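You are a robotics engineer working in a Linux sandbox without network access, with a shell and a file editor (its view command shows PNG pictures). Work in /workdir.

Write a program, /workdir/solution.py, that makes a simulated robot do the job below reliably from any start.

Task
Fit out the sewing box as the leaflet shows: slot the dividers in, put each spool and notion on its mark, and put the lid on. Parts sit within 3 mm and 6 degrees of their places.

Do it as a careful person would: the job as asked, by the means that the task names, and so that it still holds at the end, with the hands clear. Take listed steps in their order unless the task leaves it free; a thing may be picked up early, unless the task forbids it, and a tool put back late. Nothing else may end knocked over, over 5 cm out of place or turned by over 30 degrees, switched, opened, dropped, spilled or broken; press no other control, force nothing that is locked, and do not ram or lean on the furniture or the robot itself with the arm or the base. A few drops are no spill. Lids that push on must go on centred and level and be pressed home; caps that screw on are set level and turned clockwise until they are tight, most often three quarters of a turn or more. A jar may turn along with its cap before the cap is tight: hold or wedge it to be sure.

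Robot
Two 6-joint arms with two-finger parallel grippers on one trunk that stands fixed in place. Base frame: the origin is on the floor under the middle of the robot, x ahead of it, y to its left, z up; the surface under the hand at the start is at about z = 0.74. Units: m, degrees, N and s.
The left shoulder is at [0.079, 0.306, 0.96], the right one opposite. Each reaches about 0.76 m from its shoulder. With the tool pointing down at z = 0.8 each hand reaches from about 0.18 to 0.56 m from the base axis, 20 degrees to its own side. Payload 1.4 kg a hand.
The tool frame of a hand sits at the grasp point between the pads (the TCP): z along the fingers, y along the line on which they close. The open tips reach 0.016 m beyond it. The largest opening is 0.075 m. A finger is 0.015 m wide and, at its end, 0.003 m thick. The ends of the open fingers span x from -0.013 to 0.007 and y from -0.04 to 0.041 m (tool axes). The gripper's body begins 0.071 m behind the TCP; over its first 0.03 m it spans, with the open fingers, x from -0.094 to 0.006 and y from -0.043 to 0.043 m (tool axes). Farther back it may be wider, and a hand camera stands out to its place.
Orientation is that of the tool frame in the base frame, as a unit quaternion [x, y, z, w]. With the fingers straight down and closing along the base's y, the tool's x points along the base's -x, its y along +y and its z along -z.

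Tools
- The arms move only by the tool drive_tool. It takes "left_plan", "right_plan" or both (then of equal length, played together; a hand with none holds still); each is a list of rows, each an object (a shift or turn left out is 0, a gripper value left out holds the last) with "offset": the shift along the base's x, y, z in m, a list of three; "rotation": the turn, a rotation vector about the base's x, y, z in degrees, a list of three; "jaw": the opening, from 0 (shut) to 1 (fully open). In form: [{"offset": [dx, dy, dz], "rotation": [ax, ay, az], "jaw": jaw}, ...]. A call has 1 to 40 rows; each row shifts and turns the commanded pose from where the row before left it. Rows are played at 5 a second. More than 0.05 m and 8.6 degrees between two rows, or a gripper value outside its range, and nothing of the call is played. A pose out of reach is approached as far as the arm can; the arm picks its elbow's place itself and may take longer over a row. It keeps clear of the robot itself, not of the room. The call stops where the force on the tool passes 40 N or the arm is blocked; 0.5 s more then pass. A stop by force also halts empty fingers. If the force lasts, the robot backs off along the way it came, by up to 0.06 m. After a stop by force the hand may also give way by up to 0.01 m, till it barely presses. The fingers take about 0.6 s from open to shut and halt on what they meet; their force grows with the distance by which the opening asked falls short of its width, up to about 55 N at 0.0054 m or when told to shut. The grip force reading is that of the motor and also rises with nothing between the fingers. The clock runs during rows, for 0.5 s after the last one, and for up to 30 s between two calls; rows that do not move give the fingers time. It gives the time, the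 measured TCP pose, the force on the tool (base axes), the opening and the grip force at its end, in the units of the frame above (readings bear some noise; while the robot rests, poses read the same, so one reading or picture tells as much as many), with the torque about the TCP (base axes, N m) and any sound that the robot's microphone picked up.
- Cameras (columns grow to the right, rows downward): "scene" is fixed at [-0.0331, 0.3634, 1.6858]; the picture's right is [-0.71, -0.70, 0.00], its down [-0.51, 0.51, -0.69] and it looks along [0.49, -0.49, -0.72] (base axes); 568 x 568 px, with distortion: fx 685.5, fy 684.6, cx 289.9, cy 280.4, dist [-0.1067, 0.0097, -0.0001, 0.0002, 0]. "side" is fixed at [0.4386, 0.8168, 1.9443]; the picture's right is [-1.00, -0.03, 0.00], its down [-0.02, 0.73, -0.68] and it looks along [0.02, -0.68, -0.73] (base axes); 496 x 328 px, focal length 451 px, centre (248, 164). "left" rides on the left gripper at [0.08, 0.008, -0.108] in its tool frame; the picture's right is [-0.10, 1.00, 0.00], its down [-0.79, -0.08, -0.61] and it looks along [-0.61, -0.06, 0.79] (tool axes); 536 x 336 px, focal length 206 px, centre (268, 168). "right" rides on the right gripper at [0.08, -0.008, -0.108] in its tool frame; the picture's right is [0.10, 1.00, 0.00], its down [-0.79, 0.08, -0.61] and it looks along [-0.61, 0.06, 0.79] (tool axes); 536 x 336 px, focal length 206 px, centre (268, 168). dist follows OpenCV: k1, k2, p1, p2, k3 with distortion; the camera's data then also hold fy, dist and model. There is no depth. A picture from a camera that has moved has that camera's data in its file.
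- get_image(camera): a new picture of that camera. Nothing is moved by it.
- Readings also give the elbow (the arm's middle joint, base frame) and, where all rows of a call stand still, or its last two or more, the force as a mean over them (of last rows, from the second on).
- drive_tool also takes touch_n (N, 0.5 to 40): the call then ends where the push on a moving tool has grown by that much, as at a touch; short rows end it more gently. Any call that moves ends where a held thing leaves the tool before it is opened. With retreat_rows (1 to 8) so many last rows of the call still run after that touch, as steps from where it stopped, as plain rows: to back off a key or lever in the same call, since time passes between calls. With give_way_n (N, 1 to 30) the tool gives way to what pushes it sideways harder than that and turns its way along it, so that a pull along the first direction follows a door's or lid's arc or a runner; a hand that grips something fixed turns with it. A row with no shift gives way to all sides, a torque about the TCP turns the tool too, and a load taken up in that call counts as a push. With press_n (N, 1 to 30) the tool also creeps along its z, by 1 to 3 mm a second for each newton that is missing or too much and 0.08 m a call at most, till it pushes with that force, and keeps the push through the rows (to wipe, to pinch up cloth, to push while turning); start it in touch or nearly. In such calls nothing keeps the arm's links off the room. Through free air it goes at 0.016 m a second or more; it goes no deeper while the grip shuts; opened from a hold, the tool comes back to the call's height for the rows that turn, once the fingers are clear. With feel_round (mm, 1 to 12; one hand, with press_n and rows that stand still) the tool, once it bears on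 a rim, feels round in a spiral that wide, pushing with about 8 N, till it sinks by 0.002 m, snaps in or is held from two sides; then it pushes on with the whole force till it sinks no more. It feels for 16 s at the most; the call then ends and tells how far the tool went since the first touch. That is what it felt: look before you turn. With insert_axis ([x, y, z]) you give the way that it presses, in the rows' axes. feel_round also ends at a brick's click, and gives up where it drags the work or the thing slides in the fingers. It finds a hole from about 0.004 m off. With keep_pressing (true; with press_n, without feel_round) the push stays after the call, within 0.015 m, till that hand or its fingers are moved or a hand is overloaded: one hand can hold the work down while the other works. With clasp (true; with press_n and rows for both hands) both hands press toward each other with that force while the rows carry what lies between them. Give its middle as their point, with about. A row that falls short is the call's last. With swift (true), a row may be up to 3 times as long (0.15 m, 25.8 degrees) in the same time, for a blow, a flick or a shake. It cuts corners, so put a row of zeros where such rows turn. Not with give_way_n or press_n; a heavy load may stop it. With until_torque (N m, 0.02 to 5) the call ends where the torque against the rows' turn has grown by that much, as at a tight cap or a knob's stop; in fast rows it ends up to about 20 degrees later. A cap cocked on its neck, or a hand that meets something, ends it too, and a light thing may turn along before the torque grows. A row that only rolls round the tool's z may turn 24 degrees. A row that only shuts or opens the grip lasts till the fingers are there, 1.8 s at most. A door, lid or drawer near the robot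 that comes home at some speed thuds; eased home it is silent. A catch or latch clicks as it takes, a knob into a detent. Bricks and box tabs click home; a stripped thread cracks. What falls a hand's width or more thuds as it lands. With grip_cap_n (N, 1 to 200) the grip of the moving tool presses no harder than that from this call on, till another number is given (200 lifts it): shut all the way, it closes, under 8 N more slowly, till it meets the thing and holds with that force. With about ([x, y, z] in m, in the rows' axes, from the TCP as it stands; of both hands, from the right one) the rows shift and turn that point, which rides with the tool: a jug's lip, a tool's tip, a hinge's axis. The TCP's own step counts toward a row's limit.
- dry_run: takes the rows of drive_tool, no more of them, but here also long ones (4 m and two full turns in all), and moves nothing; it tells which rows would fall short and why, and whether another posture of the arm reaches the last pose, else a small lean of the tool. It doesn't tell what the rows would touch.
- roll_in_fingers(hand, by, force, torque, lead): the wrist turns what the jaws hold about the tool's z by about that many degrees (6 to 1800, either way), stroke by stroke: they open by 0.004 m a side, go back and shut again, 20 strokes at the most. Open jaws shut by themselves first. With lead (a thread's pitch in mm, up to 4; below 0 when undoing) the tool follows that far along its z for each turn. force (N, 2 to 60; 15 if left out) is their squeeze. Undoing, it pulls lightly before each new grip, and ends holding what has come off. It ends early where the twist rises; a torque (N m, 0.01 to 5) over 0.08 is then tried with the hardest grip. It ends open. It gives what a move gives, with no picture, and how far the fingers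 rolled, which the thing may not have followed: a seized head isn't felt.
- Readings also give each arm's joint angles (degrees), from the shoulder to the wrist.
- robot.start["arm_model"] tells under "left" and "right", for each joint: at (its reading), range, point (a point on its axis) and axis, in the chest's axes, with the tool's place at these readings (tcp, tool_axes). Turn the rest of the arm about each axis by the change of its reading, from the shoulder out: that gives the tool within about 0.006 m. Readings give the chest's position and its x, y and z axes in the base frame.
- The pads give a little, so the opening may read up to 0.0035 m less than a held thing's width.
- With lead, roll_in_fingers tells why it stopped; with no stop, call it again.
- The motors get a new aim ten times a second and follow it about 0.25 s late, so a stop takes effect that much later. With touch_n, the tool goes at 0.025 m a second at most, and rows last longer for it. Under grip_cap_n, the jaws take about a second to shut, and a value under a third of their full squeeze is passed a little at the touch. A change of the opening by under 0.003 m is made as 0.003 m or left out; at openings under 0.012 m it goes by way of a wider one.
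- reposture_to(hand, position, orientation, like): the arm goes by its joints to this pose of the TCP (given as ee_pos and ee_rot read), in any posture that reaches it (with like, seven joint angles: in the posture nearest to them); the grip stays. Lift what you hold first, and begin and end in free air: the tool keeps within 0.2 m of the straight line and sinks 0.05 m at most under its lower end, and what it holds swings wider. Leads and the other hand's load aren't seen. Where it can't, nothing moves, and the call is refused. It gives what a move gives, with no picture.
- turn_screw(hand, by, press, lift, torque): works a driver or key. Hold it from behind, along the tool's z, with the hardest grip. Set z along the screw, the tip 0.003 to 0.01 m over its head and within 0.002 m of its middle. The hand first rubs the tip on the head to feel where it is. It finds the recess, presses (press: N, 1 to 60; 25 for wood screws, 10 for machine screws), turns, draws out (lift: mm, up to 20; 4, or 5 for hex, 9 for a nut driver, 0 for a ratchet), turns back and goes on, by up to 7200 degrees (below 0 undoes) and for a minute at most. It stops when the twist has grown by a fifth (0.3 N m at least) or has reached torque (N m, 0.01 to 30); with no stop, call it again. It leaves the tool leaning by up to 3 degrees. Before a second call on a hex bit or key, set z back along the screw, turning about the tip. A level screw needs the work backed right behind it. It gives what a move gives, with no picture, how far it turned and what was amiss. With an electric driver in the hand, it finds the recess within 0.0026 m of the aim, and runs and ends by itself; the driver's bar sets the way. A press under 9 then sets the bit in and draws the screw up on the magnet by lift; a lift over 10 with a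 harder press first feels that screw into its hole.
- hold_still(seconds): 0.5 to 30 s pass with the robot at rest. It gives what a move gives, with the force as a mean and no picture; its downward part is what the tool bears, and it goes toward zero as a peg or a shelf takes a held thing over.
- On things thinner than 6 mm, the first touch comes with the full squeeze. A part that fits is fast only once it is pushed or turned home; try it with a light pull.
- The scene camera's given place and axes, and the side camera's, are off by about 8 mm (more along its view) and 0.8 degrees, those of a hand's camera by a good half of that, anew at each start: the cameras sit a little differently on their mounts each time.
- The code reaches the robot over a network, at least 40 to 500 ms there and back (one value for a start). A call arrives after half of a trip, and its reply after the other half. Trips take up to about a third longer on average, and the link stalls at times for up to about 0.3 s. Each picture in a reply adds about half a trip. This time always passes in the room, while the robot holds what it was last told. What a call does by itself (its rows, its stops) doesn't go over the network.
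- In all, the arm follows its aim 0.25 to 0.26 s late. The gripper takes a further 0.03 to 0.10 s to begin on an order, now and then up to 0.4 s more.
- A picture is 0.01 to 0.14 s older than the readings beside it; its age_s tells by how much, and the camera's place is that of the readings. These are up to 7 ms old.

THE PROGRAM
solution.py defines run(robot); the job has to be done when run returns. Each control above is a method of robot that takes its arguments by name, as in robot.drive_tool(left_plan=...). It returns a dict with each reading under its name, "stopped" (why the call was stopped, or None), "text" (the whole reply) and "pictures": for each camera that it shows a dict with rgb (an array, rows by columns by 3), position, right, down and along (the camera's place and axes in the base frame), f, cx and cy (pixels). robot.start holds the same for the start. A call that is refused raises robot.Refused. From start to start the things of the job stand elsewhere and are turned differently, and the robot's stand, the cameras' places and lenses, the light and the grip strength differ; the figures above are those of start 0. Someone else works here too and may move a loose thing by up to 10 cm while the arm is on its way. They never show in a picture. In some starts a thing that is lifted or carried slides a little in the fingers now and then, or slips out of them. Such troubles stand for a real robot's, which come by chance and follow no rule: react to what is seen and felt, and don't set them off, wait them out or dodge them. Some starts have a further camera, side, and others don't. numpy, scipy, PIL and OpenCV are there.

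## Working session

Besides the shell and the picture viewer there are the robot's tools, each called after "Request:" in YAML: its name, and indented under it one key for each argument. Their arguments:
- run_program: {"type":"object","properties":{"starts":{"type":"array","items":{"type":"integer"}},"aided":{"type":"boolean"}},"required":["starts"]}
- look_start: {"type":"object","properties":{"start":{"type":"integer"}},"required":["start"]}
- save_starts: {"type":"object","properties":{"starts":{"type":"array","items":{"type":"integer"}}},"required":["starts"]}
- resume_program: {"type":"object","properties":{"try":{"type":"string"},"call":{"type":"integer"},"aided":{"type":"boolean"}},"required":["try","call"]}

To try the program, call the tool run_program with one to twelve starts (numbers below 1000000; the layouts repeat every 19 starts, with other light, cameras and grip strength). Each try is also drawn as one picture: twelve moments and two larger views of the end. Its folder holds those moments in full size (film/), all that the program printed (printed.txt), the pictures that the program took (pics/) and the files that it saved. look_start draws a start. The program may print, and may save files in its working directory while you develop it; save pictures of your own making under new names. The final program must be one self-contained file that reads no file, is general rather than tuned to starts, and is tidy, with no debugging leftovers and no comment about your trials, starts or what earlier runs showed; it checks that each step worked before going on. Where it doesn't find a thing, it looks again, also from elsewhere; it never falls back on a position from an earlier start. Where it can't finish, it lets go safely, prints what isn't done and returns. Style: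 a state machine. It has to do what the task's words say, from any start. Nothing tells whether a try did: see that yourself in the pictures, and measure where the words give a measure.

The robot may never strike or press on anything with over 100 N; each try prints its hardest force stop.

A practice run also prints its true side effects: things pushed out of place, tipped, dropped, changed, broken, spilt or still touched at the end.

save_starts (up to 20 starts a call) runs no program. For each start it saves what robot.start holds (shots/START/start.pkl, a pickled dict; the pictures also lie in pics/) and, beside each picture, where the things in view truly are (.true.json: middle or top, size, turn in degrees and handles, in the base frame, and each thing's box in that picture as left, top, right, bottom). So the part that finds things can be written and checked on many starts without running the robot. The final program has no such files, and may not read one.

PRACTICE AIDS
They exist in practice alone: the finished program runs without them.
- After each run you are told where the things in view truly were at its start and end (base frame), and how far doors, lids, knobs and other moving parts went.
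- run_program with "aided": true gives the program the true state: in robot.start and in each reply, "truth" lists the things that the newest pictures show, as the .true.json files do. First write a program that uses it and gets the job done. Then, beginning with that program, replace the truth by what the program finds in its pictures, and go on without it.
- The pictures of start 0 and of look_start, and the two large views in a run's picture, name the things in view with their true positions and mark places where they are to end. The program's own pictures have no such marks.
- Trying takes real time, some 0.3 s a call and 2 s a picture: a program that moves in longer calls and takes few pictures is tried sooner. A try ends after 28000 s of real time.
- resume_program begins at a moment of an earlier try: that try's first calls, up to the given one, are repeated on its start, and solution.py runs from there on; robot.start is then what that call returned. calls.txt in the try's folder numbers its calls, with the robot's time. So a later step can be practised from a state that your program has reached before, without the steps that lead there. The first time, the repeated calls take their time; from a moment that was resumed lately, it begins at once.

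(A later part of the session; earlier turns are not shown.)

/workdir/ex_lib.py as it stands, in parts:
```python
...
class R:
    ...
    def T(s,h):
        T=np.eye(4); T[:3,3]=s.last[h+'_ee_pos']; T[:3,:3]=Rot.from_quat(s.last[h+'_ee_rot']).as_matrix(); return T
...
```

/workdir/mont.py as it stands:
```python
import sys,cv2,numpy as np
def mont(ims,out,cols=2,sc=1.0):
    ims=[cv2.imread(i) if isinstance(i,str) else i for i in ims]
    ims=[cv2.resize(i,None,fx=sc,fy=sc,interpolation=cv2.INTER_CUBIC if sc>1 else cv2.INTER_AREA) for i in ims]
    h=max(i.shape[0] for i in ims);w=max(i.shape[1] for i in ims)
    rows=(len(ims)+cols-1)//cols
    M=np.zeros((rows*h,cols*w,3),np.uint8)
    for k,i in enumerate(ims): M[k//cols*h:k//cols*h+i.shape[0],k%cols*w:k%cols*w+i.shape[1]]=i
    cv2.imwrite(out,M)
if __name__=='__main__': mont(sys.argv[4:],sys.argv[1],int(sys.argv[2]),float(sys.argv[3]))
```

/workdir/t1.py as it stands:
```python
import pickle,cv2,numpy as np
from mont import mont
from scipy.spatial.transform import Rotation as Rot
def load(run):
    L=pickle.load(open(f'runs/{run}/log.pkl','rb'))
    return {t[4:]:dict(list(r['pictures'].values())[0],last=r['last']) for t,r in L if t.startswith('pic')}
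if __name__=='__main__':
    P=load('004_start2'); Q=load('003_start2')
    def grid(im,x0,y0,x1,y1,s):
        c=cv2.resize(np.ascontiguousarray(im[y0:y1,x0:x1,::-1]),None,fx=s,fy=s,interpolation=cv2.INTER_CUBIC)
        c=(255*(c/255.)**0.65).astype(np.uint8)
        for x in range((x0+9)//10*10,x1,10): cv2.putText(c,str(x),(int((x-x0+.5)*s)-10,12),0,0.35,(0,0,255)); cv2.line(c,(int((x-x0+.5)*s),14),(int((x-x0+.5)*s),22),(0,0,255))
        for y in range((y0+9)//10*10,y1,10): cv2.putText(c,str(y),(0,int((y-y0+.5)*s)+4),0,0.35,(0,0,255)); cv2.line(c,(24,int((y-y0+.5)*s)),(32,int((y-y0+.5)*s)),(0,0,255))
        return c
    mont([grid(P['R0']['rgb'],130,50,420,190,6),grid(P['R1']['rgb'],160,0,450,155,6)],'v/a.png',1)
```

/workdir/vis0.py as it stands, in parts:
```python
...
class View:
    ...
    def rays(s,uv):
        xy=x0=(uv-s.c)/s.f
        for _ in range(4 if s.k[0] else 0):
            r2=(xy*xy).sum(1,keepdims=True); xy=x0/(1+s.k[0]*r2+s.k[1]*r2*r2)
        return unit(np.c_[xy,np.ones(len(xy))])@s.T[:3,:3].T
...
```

View /workdir/start0/pics/000_scene.png

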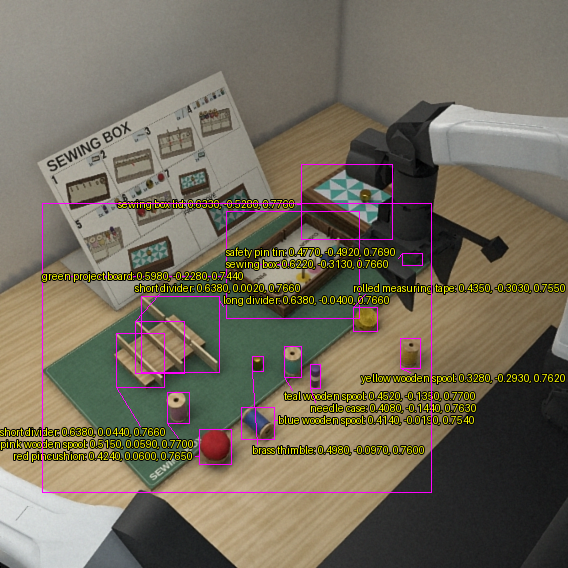

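```bash
cd /workdir; head -c 9000 v/all.txt; echo; cat shots/0/pics/000_scene.true.json | head -c 1800
```

```text
--- 0 ['scene', 'right', 'left', 'side'] [0.3036, 0.3866, 0.9672] [0.3003, -0.2574, 0.97] [-0.0001, 0.0001, 0.9601] [-0.0331  0.3634  1.6858] (568, 568, 3) (336, 536, 3) 206.4
   sewing box               [0.622, -0.313, 0.766] [0.226, 0.146, 0.036] 93.0 0 [0.748, 0.784] 
   long divider             [0.638, -0.04, 0.766] [0.209, 0.004, 0.028] 0.0 0 [0.752, 0.78] 
   short divider            [0.638, 0.002, 0.766] [0.129, 0.004, 0.028] 0.0 0 [0.752, 0.78] 
   short divider            [0.638, 0.044, 0.766] [0.129, 0.004, 0.028] 0.0 0 [0.752, 0.78] 
   teal wooden spool        [0.452, -0.135, 0.77] [0.028, 0.028, 0.045] 177.0 0 [0.748, 0.793] 
   blue wooden spool        [0.414, -0.019, 0.754] [0.028, 0.028, 0.045] 90.0 90 [0.735, 0.773] 
   pink wooden spool        [0.515, 0.059, 0.77] [0.028, 0.028, 0.045] -110.0 0 [0.748, 0.793] 
   yellow wooden spool      [0.328, -0.293, 0.762] [0.028, 0.028, 0.045] 59.0 0 [0.74, 0.785] 
   brass thimble            [0.498, -0.097, 0.76] [0.018, 0.018, 0.024] -151.0 0 [0.748, 0.772] 
   needle case              [0.408, -0.144, 0.763] [0.017, 0.017, 0.047] 60.0 0 [0.74, 0.787] 
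   red pincushion           [0.424, 0.06, 0.765] [0.047, 0.047, 0.042] 82.0 13 [0.738, 0.792] 
   rolled measuring tape    [0.435, -0.303, 0.755] [0.038, 0.038, 0.019] -90.0 19 [0.74, 0.77] 
   safety pin tin           [0.477, -0.492, 0.769] [0.04, 0.04, 0.043] 65.0 0 [0.748, 0.791] 
   sewing box lid           [0.633, -0.528, 0.776] [0.226, 0.146, 0.057] 0.0 0 [0.748, 0.805] 
   caddy                    [0.51, 0.556, 0.771] [0.25, 0.315, 0.062] -90.0 0 [0.74, 0.802] 
   green project board      [0.598, -0.228, 0.744] [0.8, 0.31, 0.008] -90.0 0 [0.74, 0.748] 
--- 1 ['scene', 'right', 'left', 'side'] [0.2697, 0.4544, 0.9695] [0.3116, -0.1182, 0.9696] [-0.0, -0.0002, 0.9601] [0.7533 0.4422 1.7456] (568, 568, 3) (336, 536, 3) 206.4
   sewing box               [0.585, -0.075, 0.766] [0.226, 0.146, 0.036] 98.0 0 [0.748, 0.784] 
   long divider             [0.588, 0.16, 0.766] [0.209, 0.004, 0.028] 0.0 0 [0.752, 0.78] 
   short divider            [0.588, 0.202, 0.766] [0.129, 0.004, 0.028] 0.0 0 [0.752, 0.78] 
   short divider            [0.588, 0.244, 0.766] [0.129, 0.004, 0.028] 0.0 0 [0.752, 0.78] 
   teal wooden spool        [0.343, -0.183, 0.762] [0.028, 0.028, 0.045] 175.0 0 [0.74, 0.785] 
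   blue wooden spool        [0.466, 0.28, 0.77] [0.028, 0.028, 0.045] 16.0 0 [0.748, 0.793] 
   pink wooden spool        [0.313, 0.098, 0.762] [0.028, 0.028, 0.045] 116.0 0 [0.74, 0.785] 
   yellow wooden spool      [0.41, -0.114, 0.77] [0.028, 0.028, 0.045] -134.0 0 [0.748, 0.793] 
   brass thimble            [0.421, 0.065, 0.76] [0.018, 0.018, 0.024] 135.0 0 [0.748, 0.772] 
   needle case              [0.429, -0.234, 0.771] [0.017, 0.017, 0.047] -165.0 0 [0.748, 0.795] 
   red pincushion           [0.372, 0.296, 0.765] [0.047, 0.047, 0.042] -157.0 12 [0.738, 0.792] 
   rolled measuring tape    [0.366, 0.033, 0.749] [0.038, 0.038, 0.019] 88.0 0 [0.74, 0.759] 
   safety pin tin           [0.312, -0.099, 0.761] [0.04, 0.04, 0.043] 32.0 0 [0.74, 0.783] 
   sewing box lid           [0.591, -0.35, 0.776] [0.226, 0.146, 0.057] -105.0 0 [0.748, 0.805] 
   green project board      [0.548, -0.028, 0.744] [0.8, 0.31, 0.008] -90.0 0 [0.74, 0.748] 
   caddy                    [0.46, 0.756, 0.771] [0.25, 0.315, 0.062] -90.0 0 [0.74, 0.802] 
--- 2 ['scene', 'right', 'left', 'side'] [0.2645, 0.4563, 0.9663] [0.3084, -0.1277, 0.9708] [-0.0001, 0.0001, 0.9601] [0.5813 0.6726 1.646 ] (568, 568, 3) (336, 536, 3) 206.4
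   sewing box               [0.588, -0.128, 0.766] [0.226, 0.146, 0.036] -90.0 0 [0.748, 0.784] 
   long divider             [0.588, 0.06, 0.766] [0.209, 0.004, 0.028] 0.0 0 [0.752, 0.78] 
   short divider            [0.588, 0.102, 0.766] [0.129, 0.004, 0.028] 0.0 0 [0.752, 0.78] 
   short divider            [0.588, 0.144, 0.766] [0.129, 0.004, 0.028] 0.0 0 [0.752, 0.78] 
   teal wooden spool        [0.329, -0.16, 0.762] [0.028, 0.028, 0.045] 108.0 0 [0.74, 0.785] 
   blue wooden spool        [0.344, 0.256, 0.762] [0.028, 0.028, 0.045] 148.0 0 [0.74, 0.785] 
   pink wooden spool        [0.481, 0.259, 0.77] [0.028, 0.028, 0.045] 70.0 0 [0.748, 0.793] 
   yellow wooden spool      [0.484, -0.106, 0.77] [0.028, 0.028, 0.045] -110.0 0 [0.748, 0.793] 
   brass thimble            [0.456, -0.339, 0.76] [0.018, 0.018, 0.024] -2.0 0 [0.748, 0.772] 
   needle case              [0.486, 0.105, 0.771] [0.017, 0.017, 0.047] -145.0 0 [0.748, 0.795] 
   red pincushion           [0.414, 0.157, 0.769] [0.047, 0.047, 0.042] 30.0 0 [0.748, 0.79] 
   rolled measuring tape    [0.389, -0.162, 0.757] [0.038, 0.038, 0.019] 152.0 25 [0.737, 0.776] 
   safety pin tin           [0.407, -0.342, 0.769] [0.04, 0.04, 0.043] -118.0 0 [0.748, 0.791] 
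   sewing box lid           [0.626, -0.499, 0.775] [0.226, 0.146, 0.057] -175.0 3 [0.74, 0.81] 
   green project board      [0.548, -0.128, 0.744] [0.8, 0.31, 0.008] -90.0 0 [0.74, 0.748] 
   caddy                    [0.46, 0.656, 0.771] [0.25, 0.315, 0.062] -90.0 0 [0.74, 0.802] 
--- 3 ['scene', 'right', 'left', 'side'] [0.3003, 0.4013, 0.9656] [0.2078, -0.5108, 1.0207] [0.0, 0.0002, 0.9601] [-0.9311  1.2557  2.1871] (568, 568, 3) (336, 536, 3) 206.4
   sewing box               [0.638, -0.228, 0.766] [0.226, 0.146, 0.036] -90.0 0 [0.748, 0.784] 
   long divider             [0.638, -0.04, 0.766] [0.209, 0.004, 0.028] 0.0 0 [0.752, 0.78] 
   short divider            [0.638, 0.002, 0.766] [0.129, 0.004, 0.028] 0.0 0 [0.752, 0.78] 
   short divider            [0.638, 0.044, 0.766] [0.129, 0.004, 0.028] 0.0 0 [0.752, 0.78] 
   teal wooden spool        [0.465, -0.265, 0.77] [0.028, 0.028, 0.045] 31.0 0 [0.748, 0.793] 
   blue wooden spool        [0.386, -0.237, 0.762] [0.028, 0.028, 0.045] 41.0 0 [0.74, 0.785] 
   pink wooden spool        [0.416, 0.159, 0.754] [0.028, 0.028, 0.045] 92.0 90 [0.74, 0.768] 
   yellow wooden spool      [0.407, 0.099, 0.754] [0.028, 0.028, 0.045] -86.0 90 [0.735, 0.773] 
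   brass thimble            [0.384, -0.328, 0.752] [0.018, 0.018, 0.024] -94.0 0 [0.74, 0.764] 
   needle case              [0.388, -0.293, 0.763] [0.017, 0.017, 0.047] 162.0 0 [0.74, 0.787] 
   red pincushion           [0.453, -0.068, 0.769] [0.047, 0.047, 0.042] 127.0 0 [0.748, 0.79] 
   rolled measuring tape    [0.427, -0.463, 0.754] [0.038, 0.038, 0.019] -22.0 14 [0.739, 0.769] 
   safety pin tin           [0.474, -0.386, 0.769] [0.04, 0.04, 0.043] 89.0 0 [0.748, 0.791] 
   sewing box lid           [0.651, -0.607, 0.776] [0.226, 0.146, 0.057] 135.0 0 [0.748, 0.805] 
   caddy                    [0.51, 0.556, 0.771] [0.25, 0.315, 0.062] -90.0 0 [0.74, 0.802] 
--- 4 ['scene', 'right', 'left', 'side'] [0.2725, 0.0268, 0.9926] [0.3155, -0.2366, 0.9946] [0.0, 0.0002, 0.9599] [0.5822 0.5125 1.5736] (568, 568, 3) (336, 536, 3) 206.4
   sewing box               [0.588, -0.178, 0.766] [0.226, 0.146, 0.036] -90.0 0 [0.748, 0.784] 
   long divider             [0.588, 0.01, 0.766] [0.209, 0.004, 0.028] 0.0 0 [0.752, 0.78] 
   short divider            [0.588, 0.052, 0.766] [0.129, 0.004, 0.028] 0.0 0 [0.752, 0.78] 
   short divider            [0.588, 0.094, 0.766] [0.129, 0.004, 0.028] 0.0 0 [0.752, 0.78] 
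   teal wooden spool        [0.472, -0.153, 0.77] [0.028, 0.028, 0.045] -140.0 0 [0.748, 0.793] 
   blue wooden spool        [0.364, 0.186, 0.754] [0.028, 0.028, 0.045] -2.0 90 [0.74, 0.768] 
   pink wooden spool        [0.491, 0.158, 0.77] [0.028, 0.028, 0.045] 68.0 0 [0.748, 0.793] 
   yellow wooden spool      [0.356, -0.106, 0.762] [0.028, 0.028, 0.045] -33.0 0 [0.74, 0.785] 
   brass thimble            [0.403, -0.22, 0.76] [0.018, 0.018, 0.024] -167.0 0 [0.748, 0.772] 
   needle case              [0.418, -0.444, 0.771] [0.017, 0.017, 0.047] 162.0 0 [0.748, 0.795] 
   red pincushion           [0.278, -0.147, 0.761] [0.047, 0.047, 0.042] 167.0 0 [0.74, 0.782] 
   rolled measuring tape    [0.48, -0.209, 0.757] [0.038, 0.038, 0.019] 11.0 0 [0.748, 0.767] 
   safety pin tin           [0.294, -0.25, 0.761] [0.04, 0.04, 0.043] -156.0 0 [0.74, 0.783] 
   sewing box lid           [0.667, -0.537, 0.774] [0.226, 0.146, 0.057] -161.0 3 [0.74, 0.809] 
   green project board      [0.548, -0.178, 0.744] [0.8, 0.31, 0.008] -90.0 0 [0.74, 0.748] 
   divider holder           [0.588, 0.052, 0.754] [0.13, 0.09, 0.013] -90.0 0 [0.748, 0.761] 
--- 5 ['scene', 'right', 'left', 'side'] [0.2823, 0.4304, 0.9659] [0.3165, -0.2356, 1.0254] [-0.0002, 0.0001, 0.96] [-0.0319  0.3878  1.7591] (568, 568, 3) (336, 536, 3) 206.4
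   sewing box               [0.588, -0.128, 0.766] [0.226, 0.146, 0.036] -90.0 0 [0.748, 0.784] 
   long divider             [0.588, 0.06, 0.766] [0.209, 0.004, 0.028] 0.0 0 [0.752, 0.78] 
   short divider            [0.588, 0.102, 0.766] [0.129, 0.004, 0.028] 0.0 0 [0.752, 0.78] 
   short divider            [0.588, 0.144, 0.766] [0.129, 0.004, 0.028] 0.0 0 [0.752, 0.78] 
   teal wooden spool        [0.443, 0.147, 0.77] [0.028, 0.028, 0.045] -52.0 0 [0.7
{"time_s": 0.0, "things": [{"name": "sewing box", "centre": [0.622, -0.313, 0.766], "size": [0.226, 0.146, 0.036], "yaw": 93.0, "tilt": 0, "foot_top_z": [0.748, 0.784], "box": [226, 211, 359, 318]}, {"name": "long divider", "centre": [0.638, -0.04, 0.766], "size": [0.209, 0.004, 0.028], "yaw": 0.0, "tilt": 0, "foot_top_z": [0.752, 0.78], "box": [141, 296, 219, 372]}, {"name": "short divider", "centre": [0.638, 0.002, 0.766], "size": [0.129, 0.004, 0.028], "yaw": 0.0, "tilt": 0, "foot_top_z": [0.752, 0.78], "box": [135, 321, 184, 373]}, {"name": "short divider", "centre": [0.638, 0.044, 0.766], "size": [0.129, 0.004, 0.028], "yaw": 0.0, "tilt": 0, "foot_top_z": [0.752, 0.78], "box": [116, 333, 164, 387]}, {"name": "teal wooden spool", "centre": [0.452, -0.135, 0.77], "size": [0.028, 0.028, 0.045], "yaw": 177.0, "tilt": 0, "foot_top_z": [0.748, 0.793], "box": [284, 346, 301, 377]}, {"name": "blue wooden spool", "centre": [0.414, -0.019, 0.754], "size": [0.028, 0.028, 0.045], "yaw": 90.0, "tilt": 90, "foot_top_z": [0.735, 0.773], "box": [241, 407, 274, 439]}, {"name": "pink wooden spool", "centre": [0.515, 0.059, 0.77], "size": [0.028, 0.028, 0.045], "yaw": -110.0, "tilt": 0, "foot_top_z": [0.748, 0.793], "box": [167, 392, 189, 423]}, {"name": "yellow wooden spool", "centre": [0.328, -0.293, 0.762], "size": [0.028, 0.028, 0.045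], "yaw": 59.0, "tilt": 0, "foot_top_z": [0.74, 0.785], "box": [400, 338, 420, 368]}, {"name": "brass thimble", "centre": [0.498, -0.097, 0.76], "size": [0.018, 0.018, 0.024], "yaw": -151.0, "tilt": 0, "foot_top_z": [0.748, 0.772], "box": [252, 356, 263, 371]}, {"name": "needle case", "centre": [0.408, -0.144, 0.763], "size": [0.017, 0.017, 0.047], "yaw": 60.0, "tilt": 0, "foot_top_z": [0.74, 0.787], "box": [310, 364, 320, 388]}, {"name": "red pincus
```

```bash
cd /workdir; export OMP_NUM_THREADS=1; python -c "
import t1,cv2
from mont import mont
P=t1.load('004_start2'); print(list(P)); Q=t1.load('003_start2'); print(list(Q)); print(list(t1.load('005_start9')))
"; ls runs/006_start7 runs/006_start7/film; cat runs/006_start7/calls.txt | head -5
```

```text
['R0', 'R1', 'R2', 'R3', 'R4', 'R5', 'R10', 'R20', 'R21', 'R22', 'R23', 'R24', 'L0', 'L1', 'L2', 'L3', 'L4', 'L6', 'L9', 'L10']
['', '0', '1', '2', '3', '4', '5', '6', '7', '8', '9', '10', '11', '12', '13', '14', '15', 'L0', 'L1', 'L2', 'L3', 'L4']
['r0', 'r1', 'r2', 'r3', 'r4', 'r5b0', 'r5b1', 'r5', 'r6', 'r7', 'r8', 'r9', 'r10', 'r11', 'r12', 'r13', 'r14', 'r15b0', 'r15b1', 'r15', 'r16', 'r17', 'r18', 'r19', 'r20', 'r21', 'r22', 'r23', 'r24', 'r25', 'l0', 'l1', 'l2', 'l3', 'l4', 'l5b0', 'l5b1', 'l5', 'l6', 'l7', 'l8', 'l9', 'l10', 'l11', 'l12', 'l13', 'l14', 'l15b0', 'l15b1', 'l15', 'l16', 'l17', 'l18', 'l19', 'l20', 'l21', 'l22', 'l23', 'l24', 'l25']
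runs/006_start7:
calls.txt
film
film.png
log.pkl
pics
printed.txt
solution.py

runs/006_start7/film:
00_0s.png
01_12s.png
02_23s.png
03_34s.png
04_45s.png
05_56s.png
06_67s.png
07_79s.png
08_90s.png
09_105s.png
10_119s.png
11_126s.png
1 4.8 s drive_tool
2 6.2 s drive_tool
3 7.6 s drive_tool
4 8.9 s drive_tool
5 10.3 s drive_tool
```

```bash
cd /workdir; export OMP_NUM_THREADS=1; python -c "
import t1,cv2,numpy as np
from mont import mont
P=t1.load('004_start2')
def g(k):
    im=P[k]['rgb'][...,::-1].copy(); im=(255*(im/255.)**.75).astype(np.uint8); cv2.putText(im,k,(5,15),0,.5,(0,0,255)); return im
mont([g(k) for k in ['R0','R1','R2','R3','R4','R5','R10','R20','R21','R22','R23','R24']],'v/a.png',3,1)
mont([g(k) for k in ['L0','L1','L2','L3','L4','L6','L9','L10']],'v/b.png',3,1)
"
```

```text
(no output)
```

View /workdir/v/a.png

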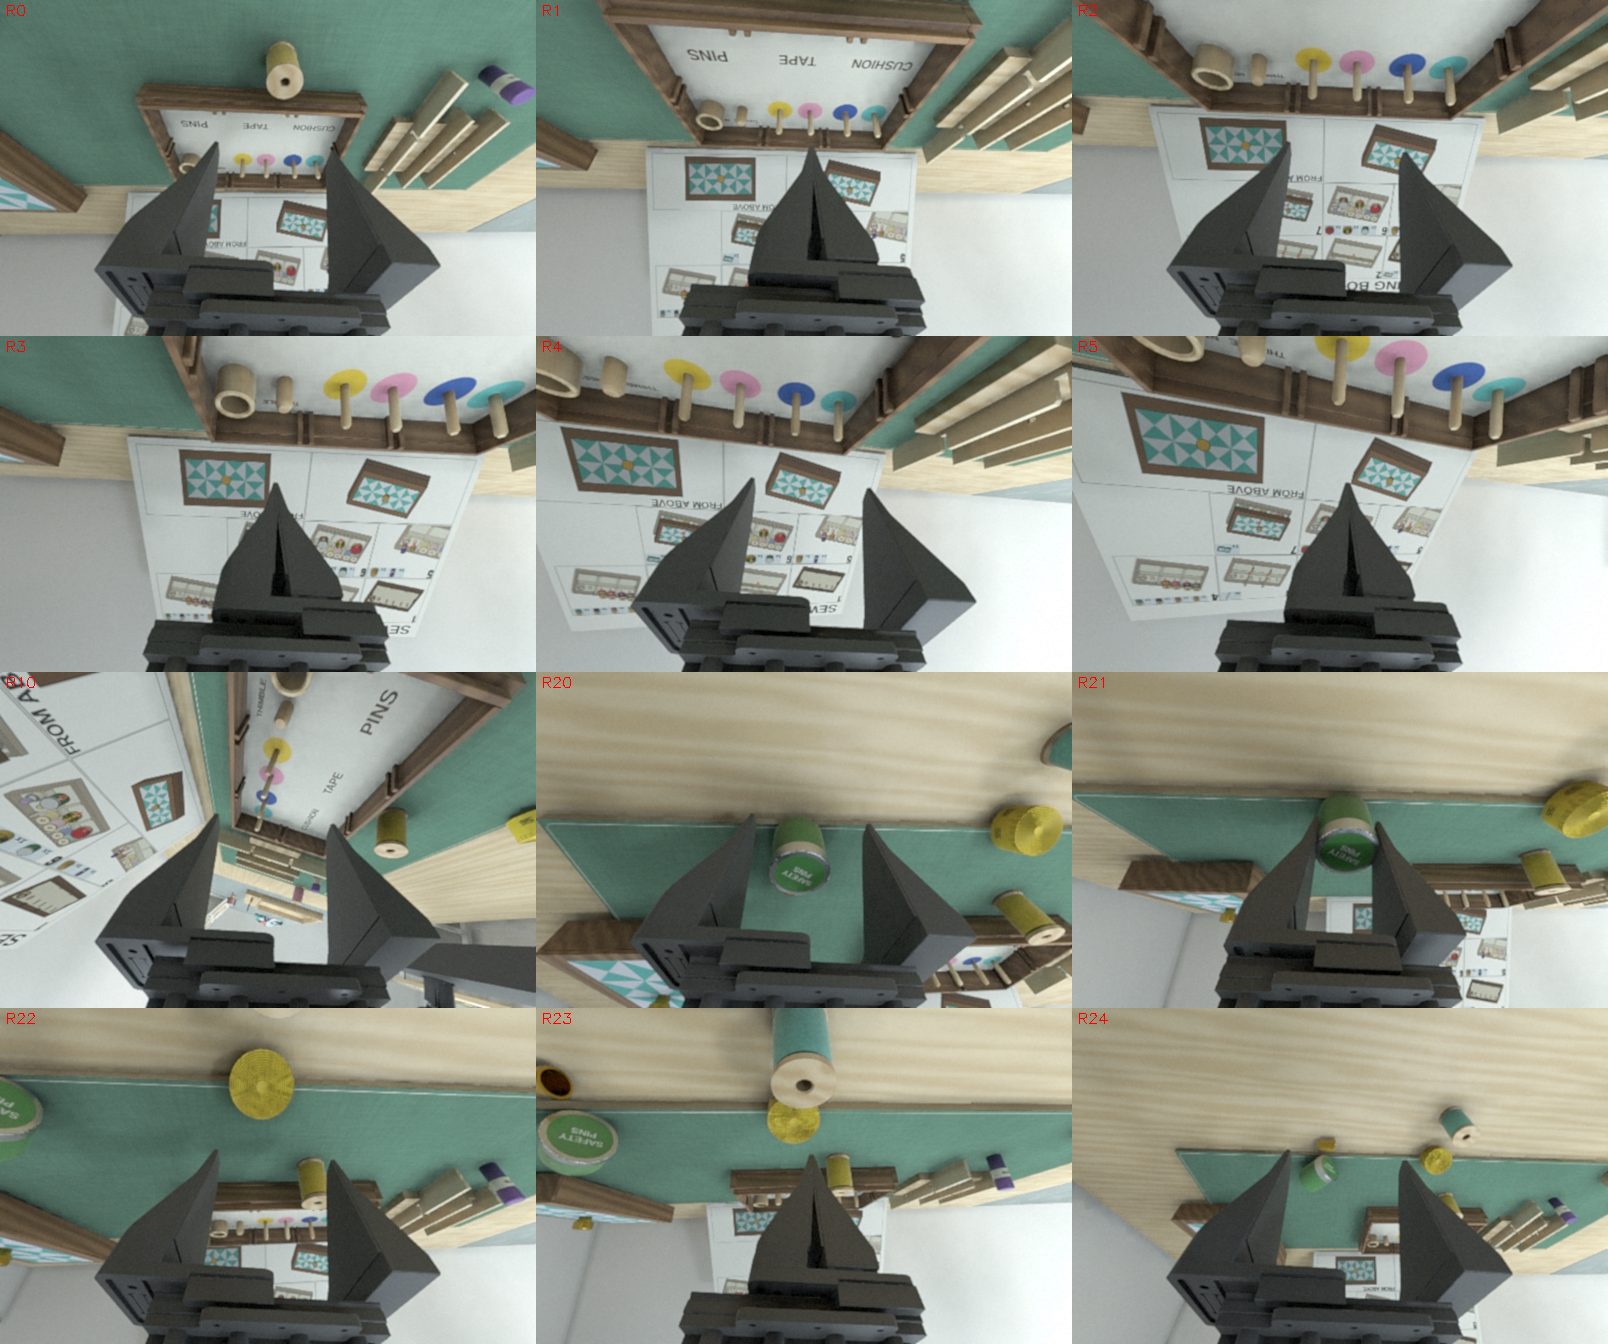

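View /workdir/v/b.png

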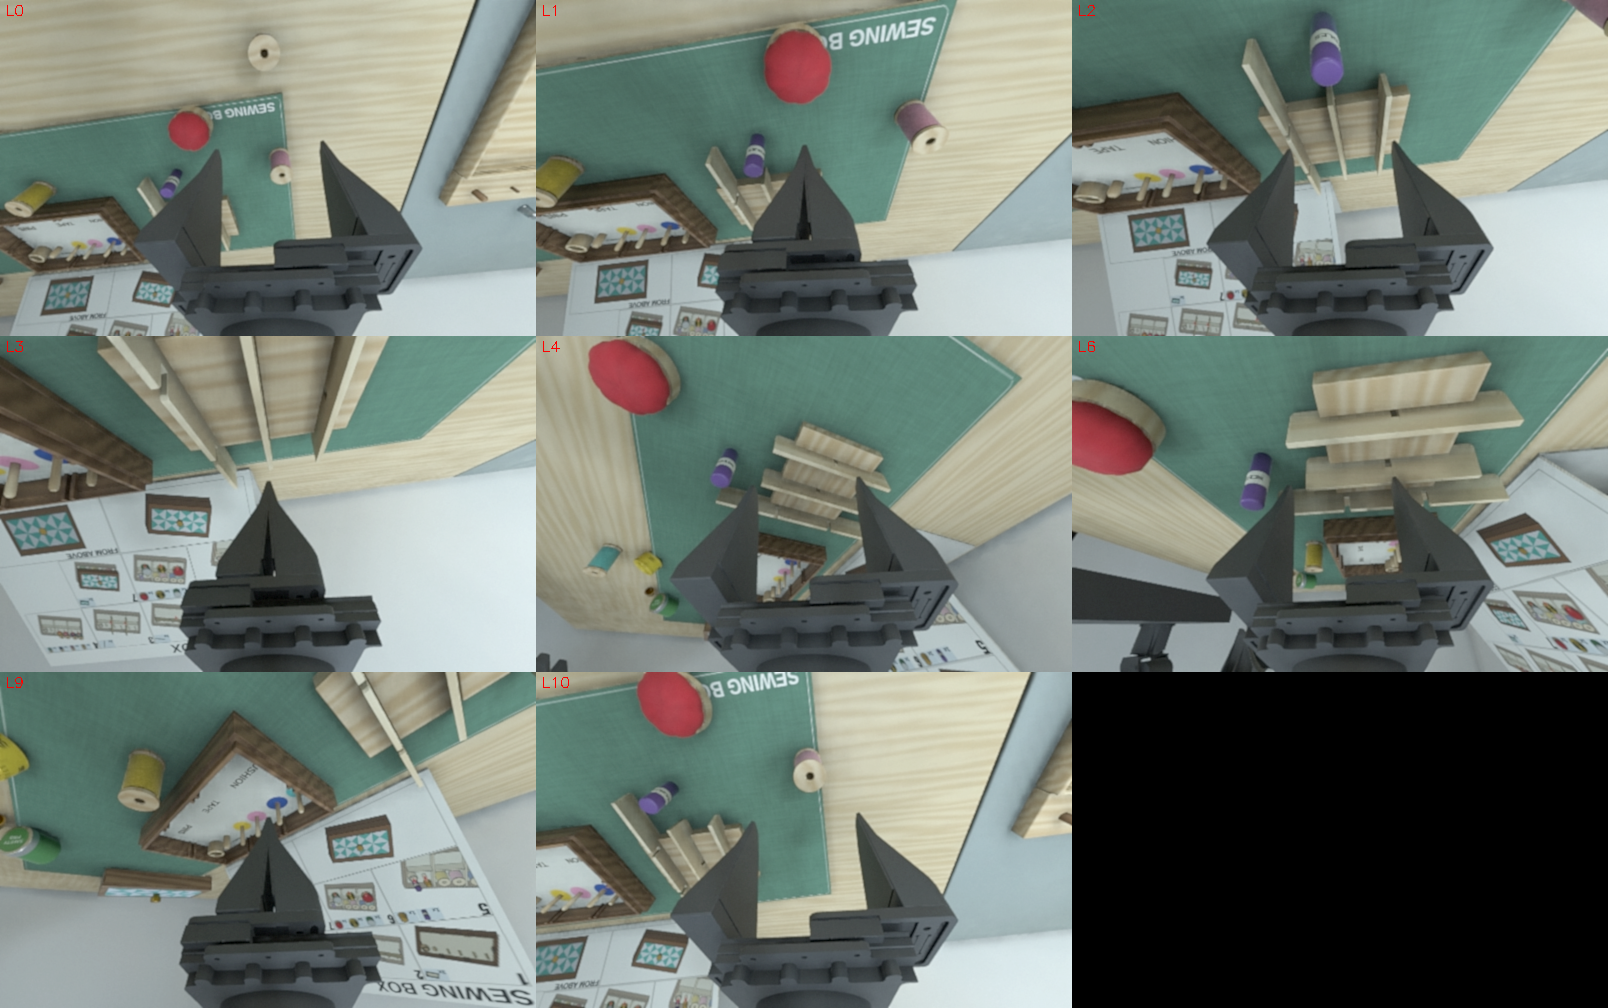

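```bash
cd /workdir; export OMP_NUM_THREADS=1; python -c "
import t1,cv2,numpy as np
from mont import mont
P=t1.load('006_start7'); print(list(P))
def g(k):
    im=P[k]['rgb'][...,::-1].copy(); im=(255*(im/255.)**.6).astype(np.uint8); cv2.putText(im,k,(5,15),0,.5,(0,0,255)); return im
mont([g(k) for k in ['g0','g1','g2','g3','g4','g5','own0','own3','edge']],'v/a.png',3,1)
for k in ['g0','g1','g2','g3','g4','g5','own0','own3','edge']:
    l=P[k]['last']; print(k,P[k]['position'],l['right_ee_pos'],l['right_ee_rot'],l['right_grip_width'],l['left_ee_pos'],l['left_grip_width'])
"; cat t8.py | head -60
```

```text
['g0', 'own0', 'g1', 'own1', 'g2', 'own2', 'g3', 'own3', 'g4', 'own4', 'g5', 'own5', 's', 'd', 'edge']
g0 [0.3668 0.3283 0.9446] [0.3991, 0.031, 0.8697] [-0.004, 1.0, -0.002, -0.003] 0.0749 [0.36, 0.201, 0.9017] 0.0749
g1 [0.3668 0.3282 0.9445] [0.3983, 0.0293, 0.8683] [-0.002, 1.0, -0.001, -0.002] 0.0 [0.36, 0.201, 0.9017] 0.0749
g2 [0.3668 0.3282 0.9445] [0.3808, 0.0292, 0.867] [-0.705, 0.709, 0.0, -0.003] 0.0749 [0.36, 0.2009, 0.9016] 0.0749
g3 [0.3669 0.3283 0.9443] [0.3804, 0.0292, 0.8696] [-0.706, 0.708, 0.0, -0.001] 0.0 [0.36, 0.201, 0.9014] 0.0749
g4 [0.3669 0.3282 0.9442] [0.3794, 0.0211, 0.8709] [-0.384, 0.923, 0.001, 0.002] 0.038 [0.36, 0.2009, 0.9013] 0.0749
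g5 [0.367  0.3282 0.9442] [0.3689, 0.0305, 0.8696] [0.421, 0.907, -0.002, 0.0] 0.0749 [0.36, 0.2009, 0.9013] 0.0749
own0 [0.3211 0.0236 0.9799] [0.3991, 0.031, 0.8697] [-0.004, 1.0, -0.002, -0.003] 0.0749 [0.36, 0.201, 0.9017] 0.0749
own3 [ 0.3893 -0.0494  0.9794] [0.3804, 0.0292, 0.8696] [-0.706, 0.708, 0.0, -0.001] 0.0 [0.36, 0.201, 0.9014] 0.0749
edge [0.211 0.308 1.048] [0.3691, 0.0304, 0.8697] [0.421, 0.907, -0.002, 0.0] 0.0749 [0.2496, 0.2996, 0.9197] 0.0749
import pickle,glob
from ak import *
from t1 import load
from mont import mont
np.set_printoptions(precision=2,suppress=True,linewidth=170)
run=sorted(glob.glob('runs/*start7'))[-1][5:]; print(run)
L=pickle.load(open(f'runs/{run}/log.pkl','rb')); h='right'; q0=None
for t,r in L:
    if t in('tri','rest'):
        T=np.eye(4); T[:3,3]=r[h+'_ee_pos']; T[:3,:3]=Rot.from_quat(r[h+'_ee_rot']).as_matrix(); q=ik(h,T); qc=ik(h,r['cmd'])
        if q0 is None: q0=qc
        s=np.array([1,-1,-1,-1,1,1]); print('%.2f'%np.degrees(qc-q0)[0],np.degrees(q-q0)*s,np.degrees(qc-q)*s,r['right_force'])
P=load(run); mont([(255*(P[k]['rgb'][...,::-1]/255)**.6).astype(np.uint8) for k in ['g0','g1','g2','g3','g4','g5','edge']]+[P['s']['rgb'][100:436,:536,::-1]],'v/a.png',2,1.4)
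```

View /workdir/v/a.png

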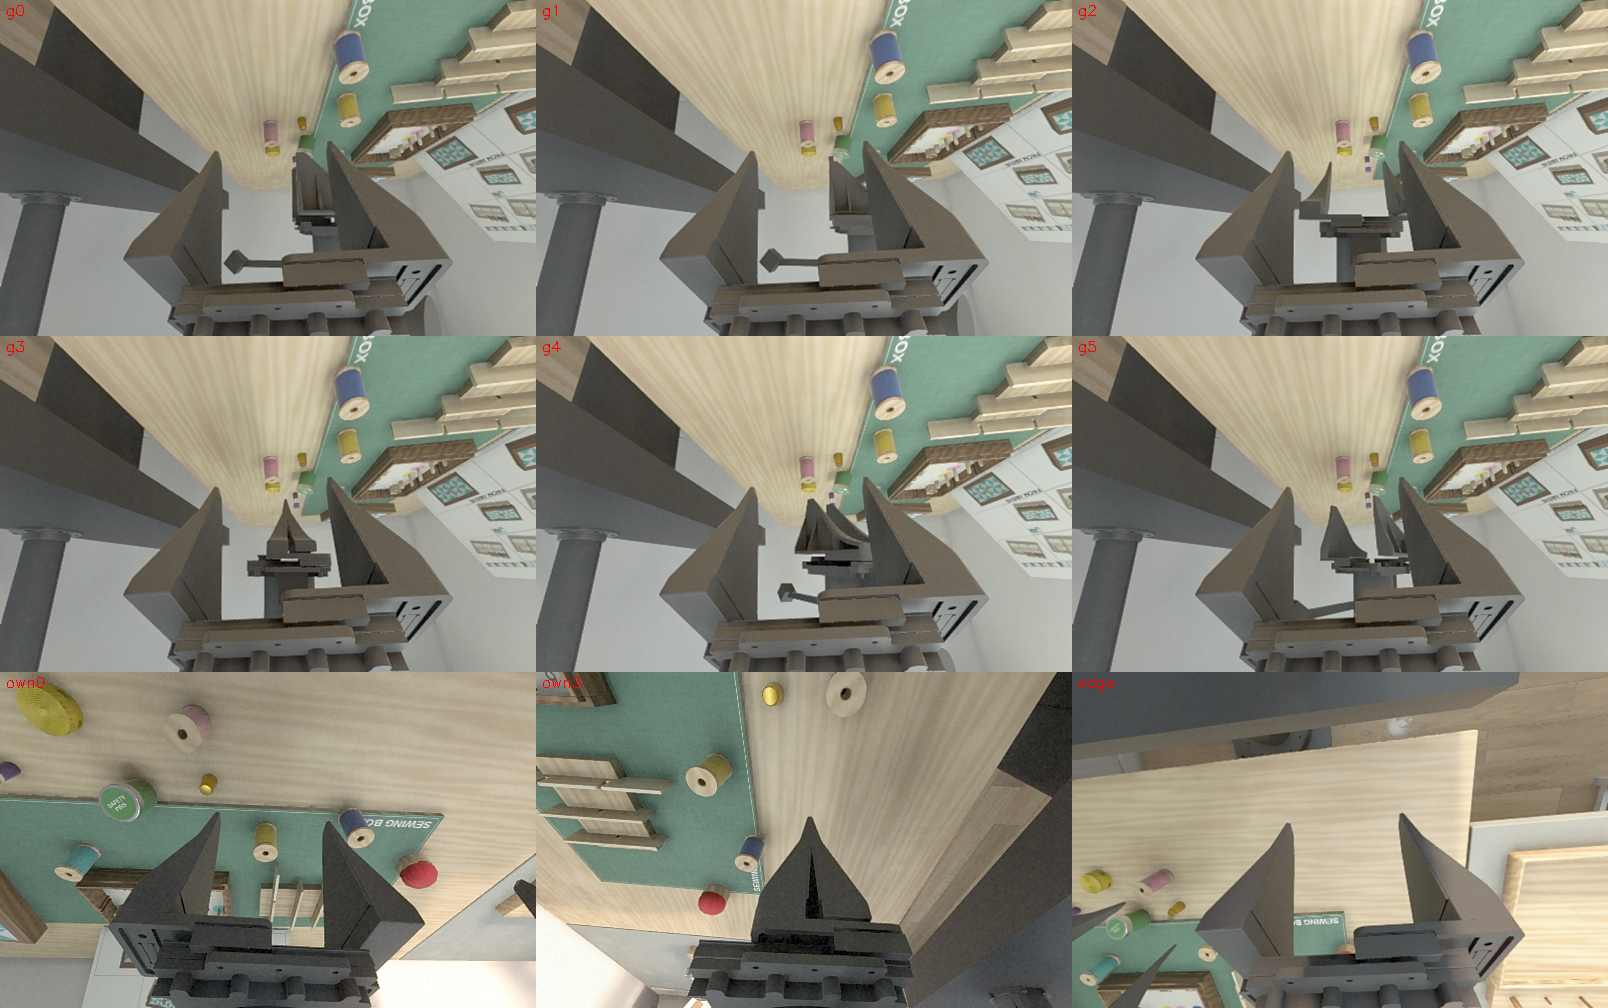

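```bash
cd /workdir; export OMP_NUM_THREADS=1; cat > tools.py <<'E'
import cv2,numpy as np
from mont import mont
from t1 import load
np.set_printoptions(precision=2,suppress=True,linewidth=170)
def grid(im,x0,y0,x1,y1,s,gam=.65,st=10):
    c=cv2.resize(np.ascontiguousarray(im[y0:y1,x0:x1,::-1]),None,fx=s,fy=s,interpolation=cv2.INTER_CUBIC)
    c=(255*(np.clip(c,0,255)/255.)**gam).astype(np.uint8)
    for x in range((x0+st-1)//st*st,x1,st):
        cv2.putText(c,str(x),(int((x-x0+.5)*s)-10,12),0,0.33,(0,0,255))
        for y in range((y0+st-1)//st*st,y1,st): cv2.circle(c,(int((x-x0+.5)*s),int((y-y0+.5)*s)),1,(0,0,255),-1)
    for y in range((y0+st-1)//st*st,y1,st): cv2.putText(c,str(y),(0,int((y-y0+.5)*s)+4),0,0.33,(0,0,255))
    return c
E
python -c "
from tools import *
P=load('004_start2')
mont([grid(P['R2']['rgb'],85,130,450,336,4,.5),grid(P['R3']['rgb'],85,130,450,336,4,.5)],'v/a.png',1)
P=load('006_start7')
mont([grid(P[k]['rgb'],215,145,345,285,5,.6) for k in ['g0','g1','g2','g3']],'v/b.png',2)
import vis0
v=vis0.View(P['edge']); d=v.rays(np.array([[268.,70],[100,88],[400,58]])); print(v.T[:3,3]+d*((.74-v.T[2,3])/d[:,2:]))
"
```

```text
[[0.17 0.3  0.74]
 [0.17 0.06 0.74]
 [0.17 0.47 0.74]]
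```

View /workdir/v/a.png

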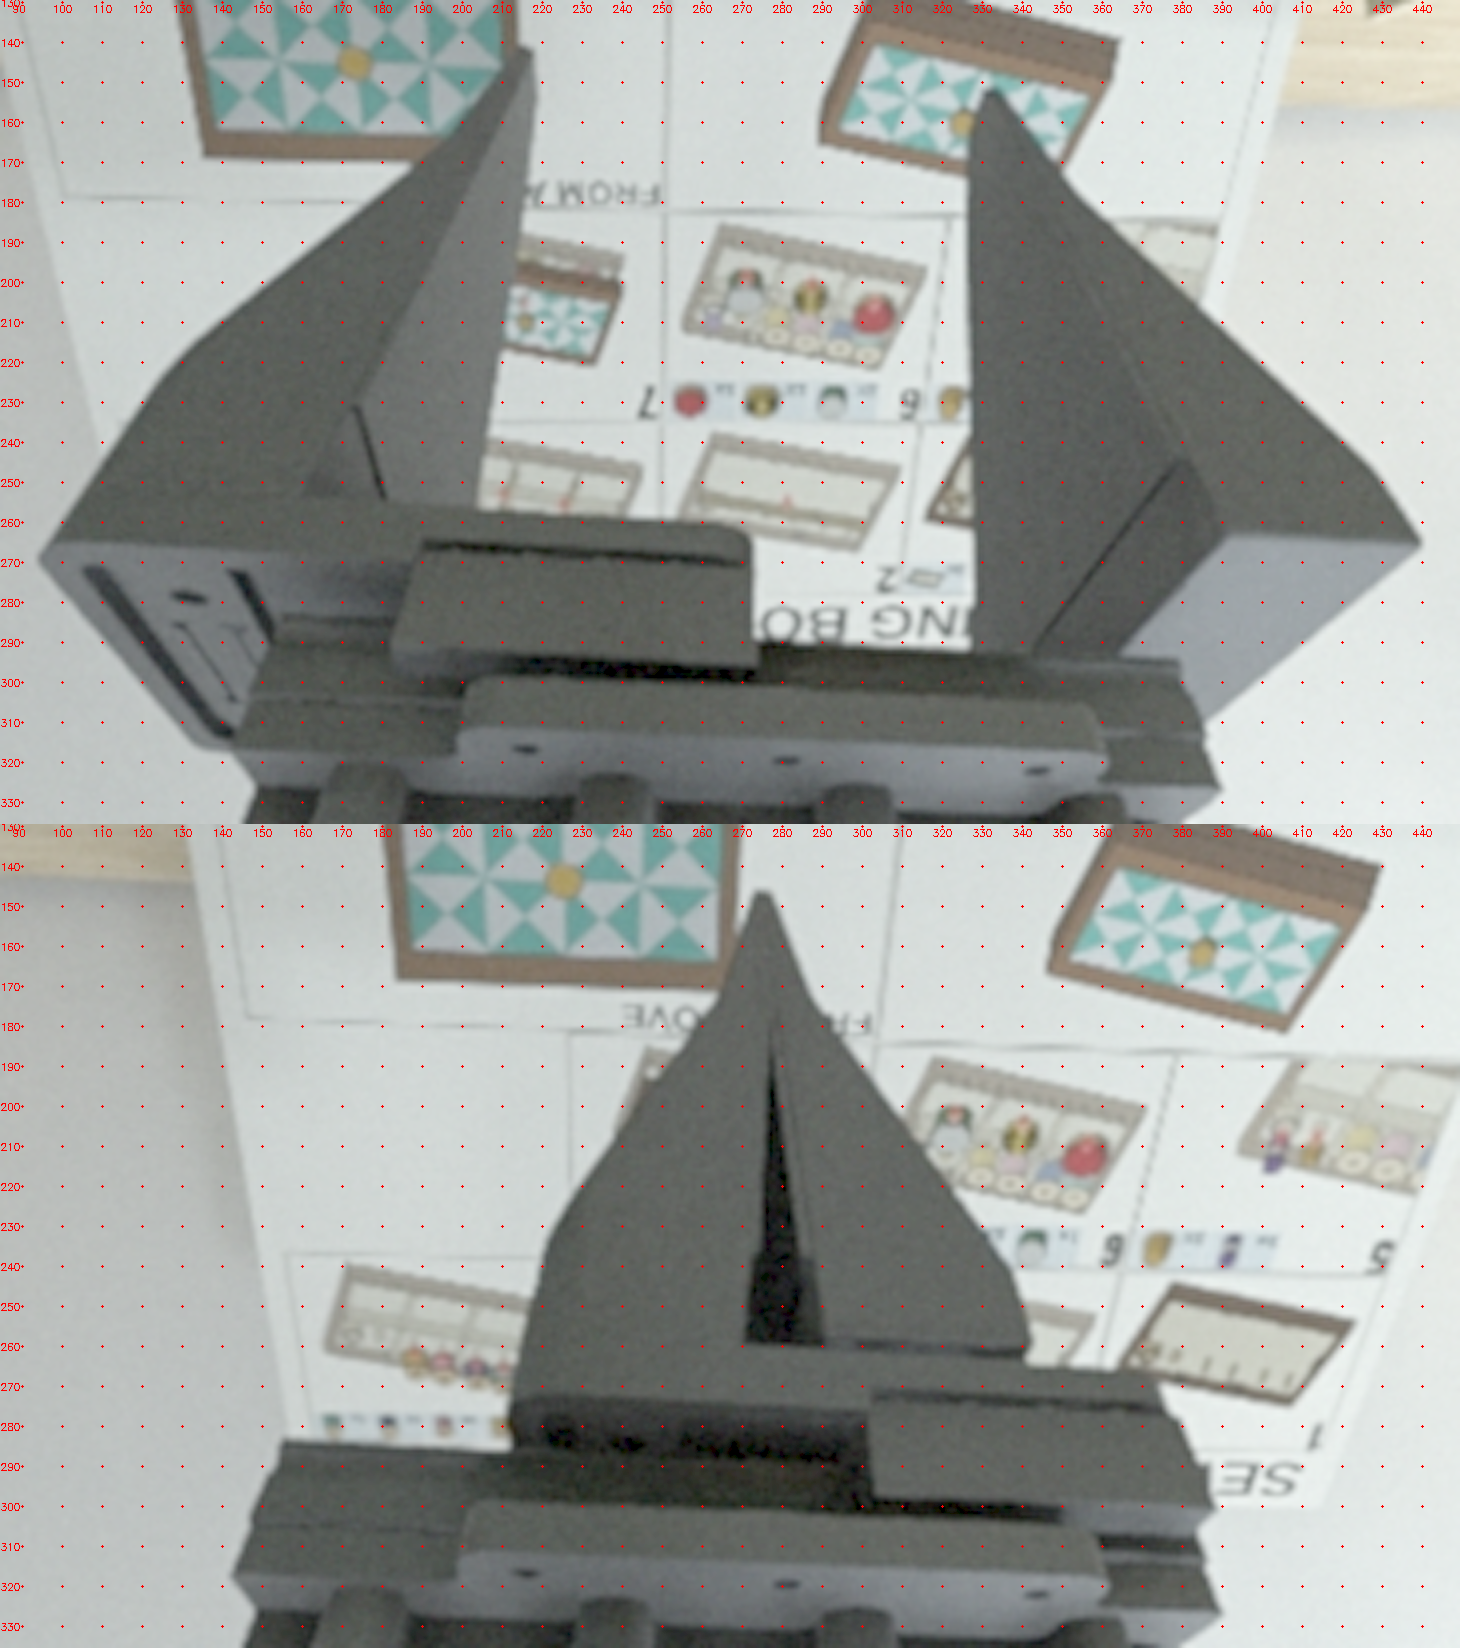

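View /workdir/v/b.png

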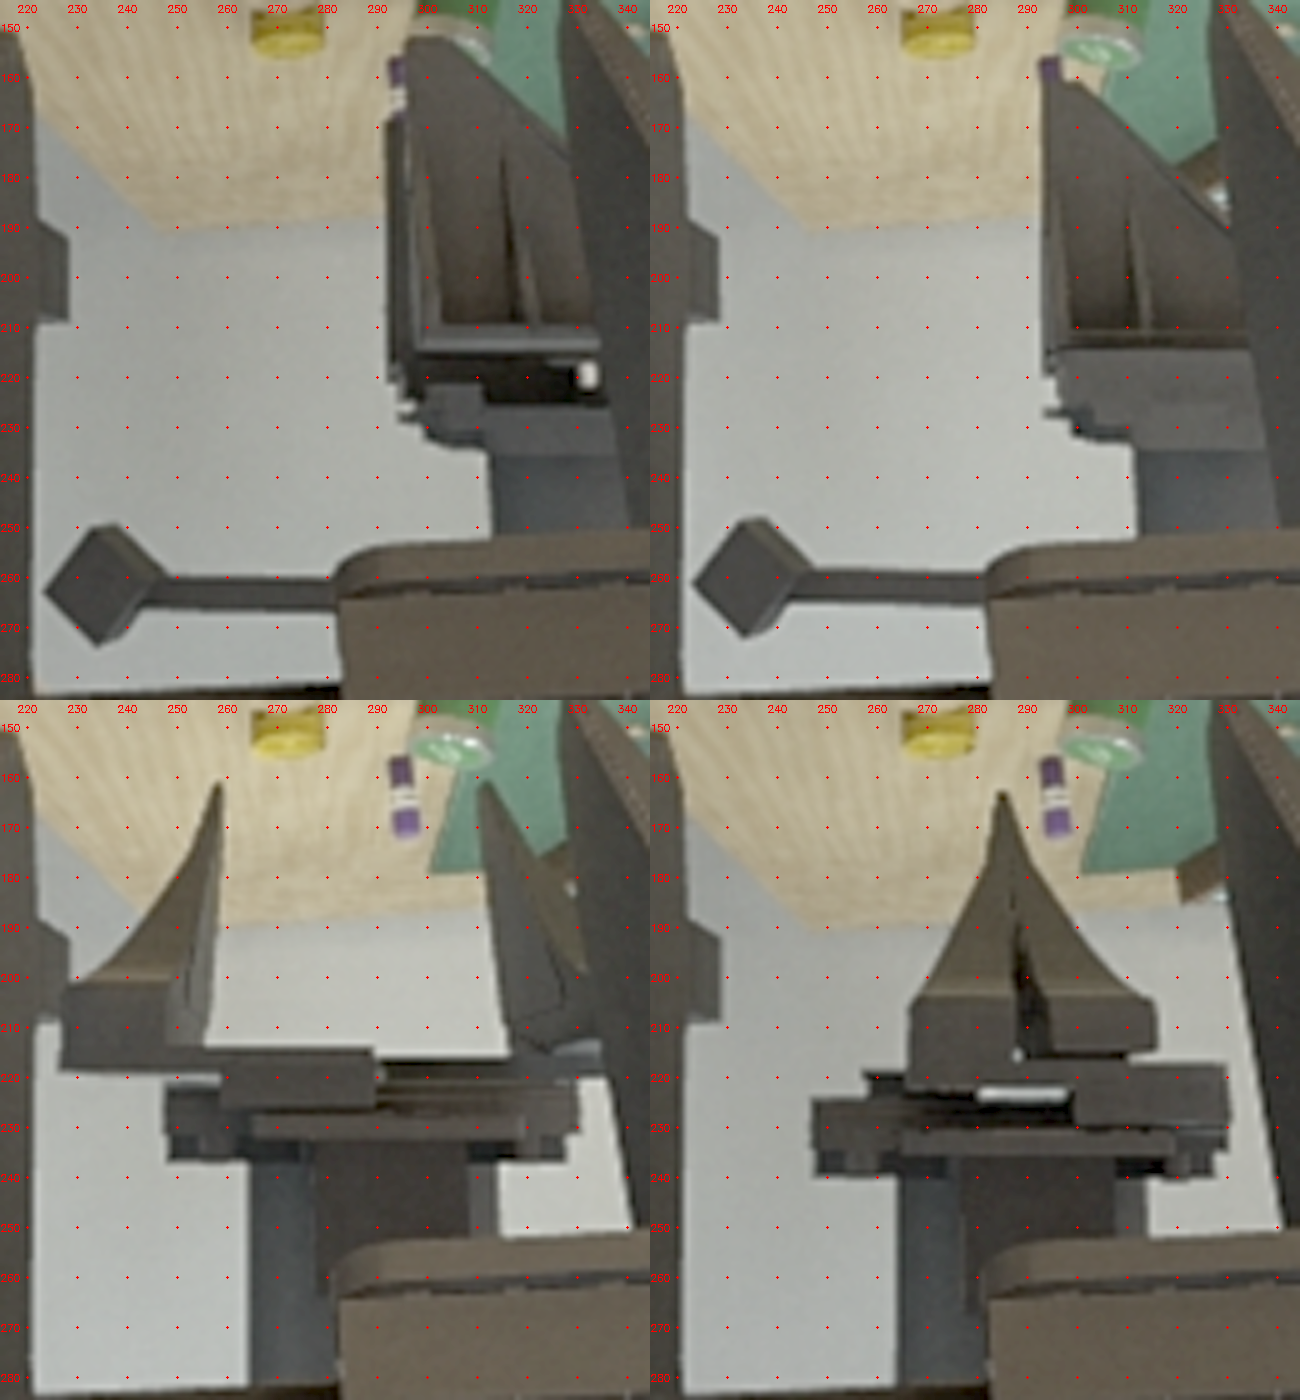

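```bash
cd /workdir; export OMP_NUM_THREADS=1; python -c "
from tools import *
mont([f'shots/{i}/pics/000_right.png' for i in range(19)],'v/a.png',4,.72)
"
```

```text
(no output)
```

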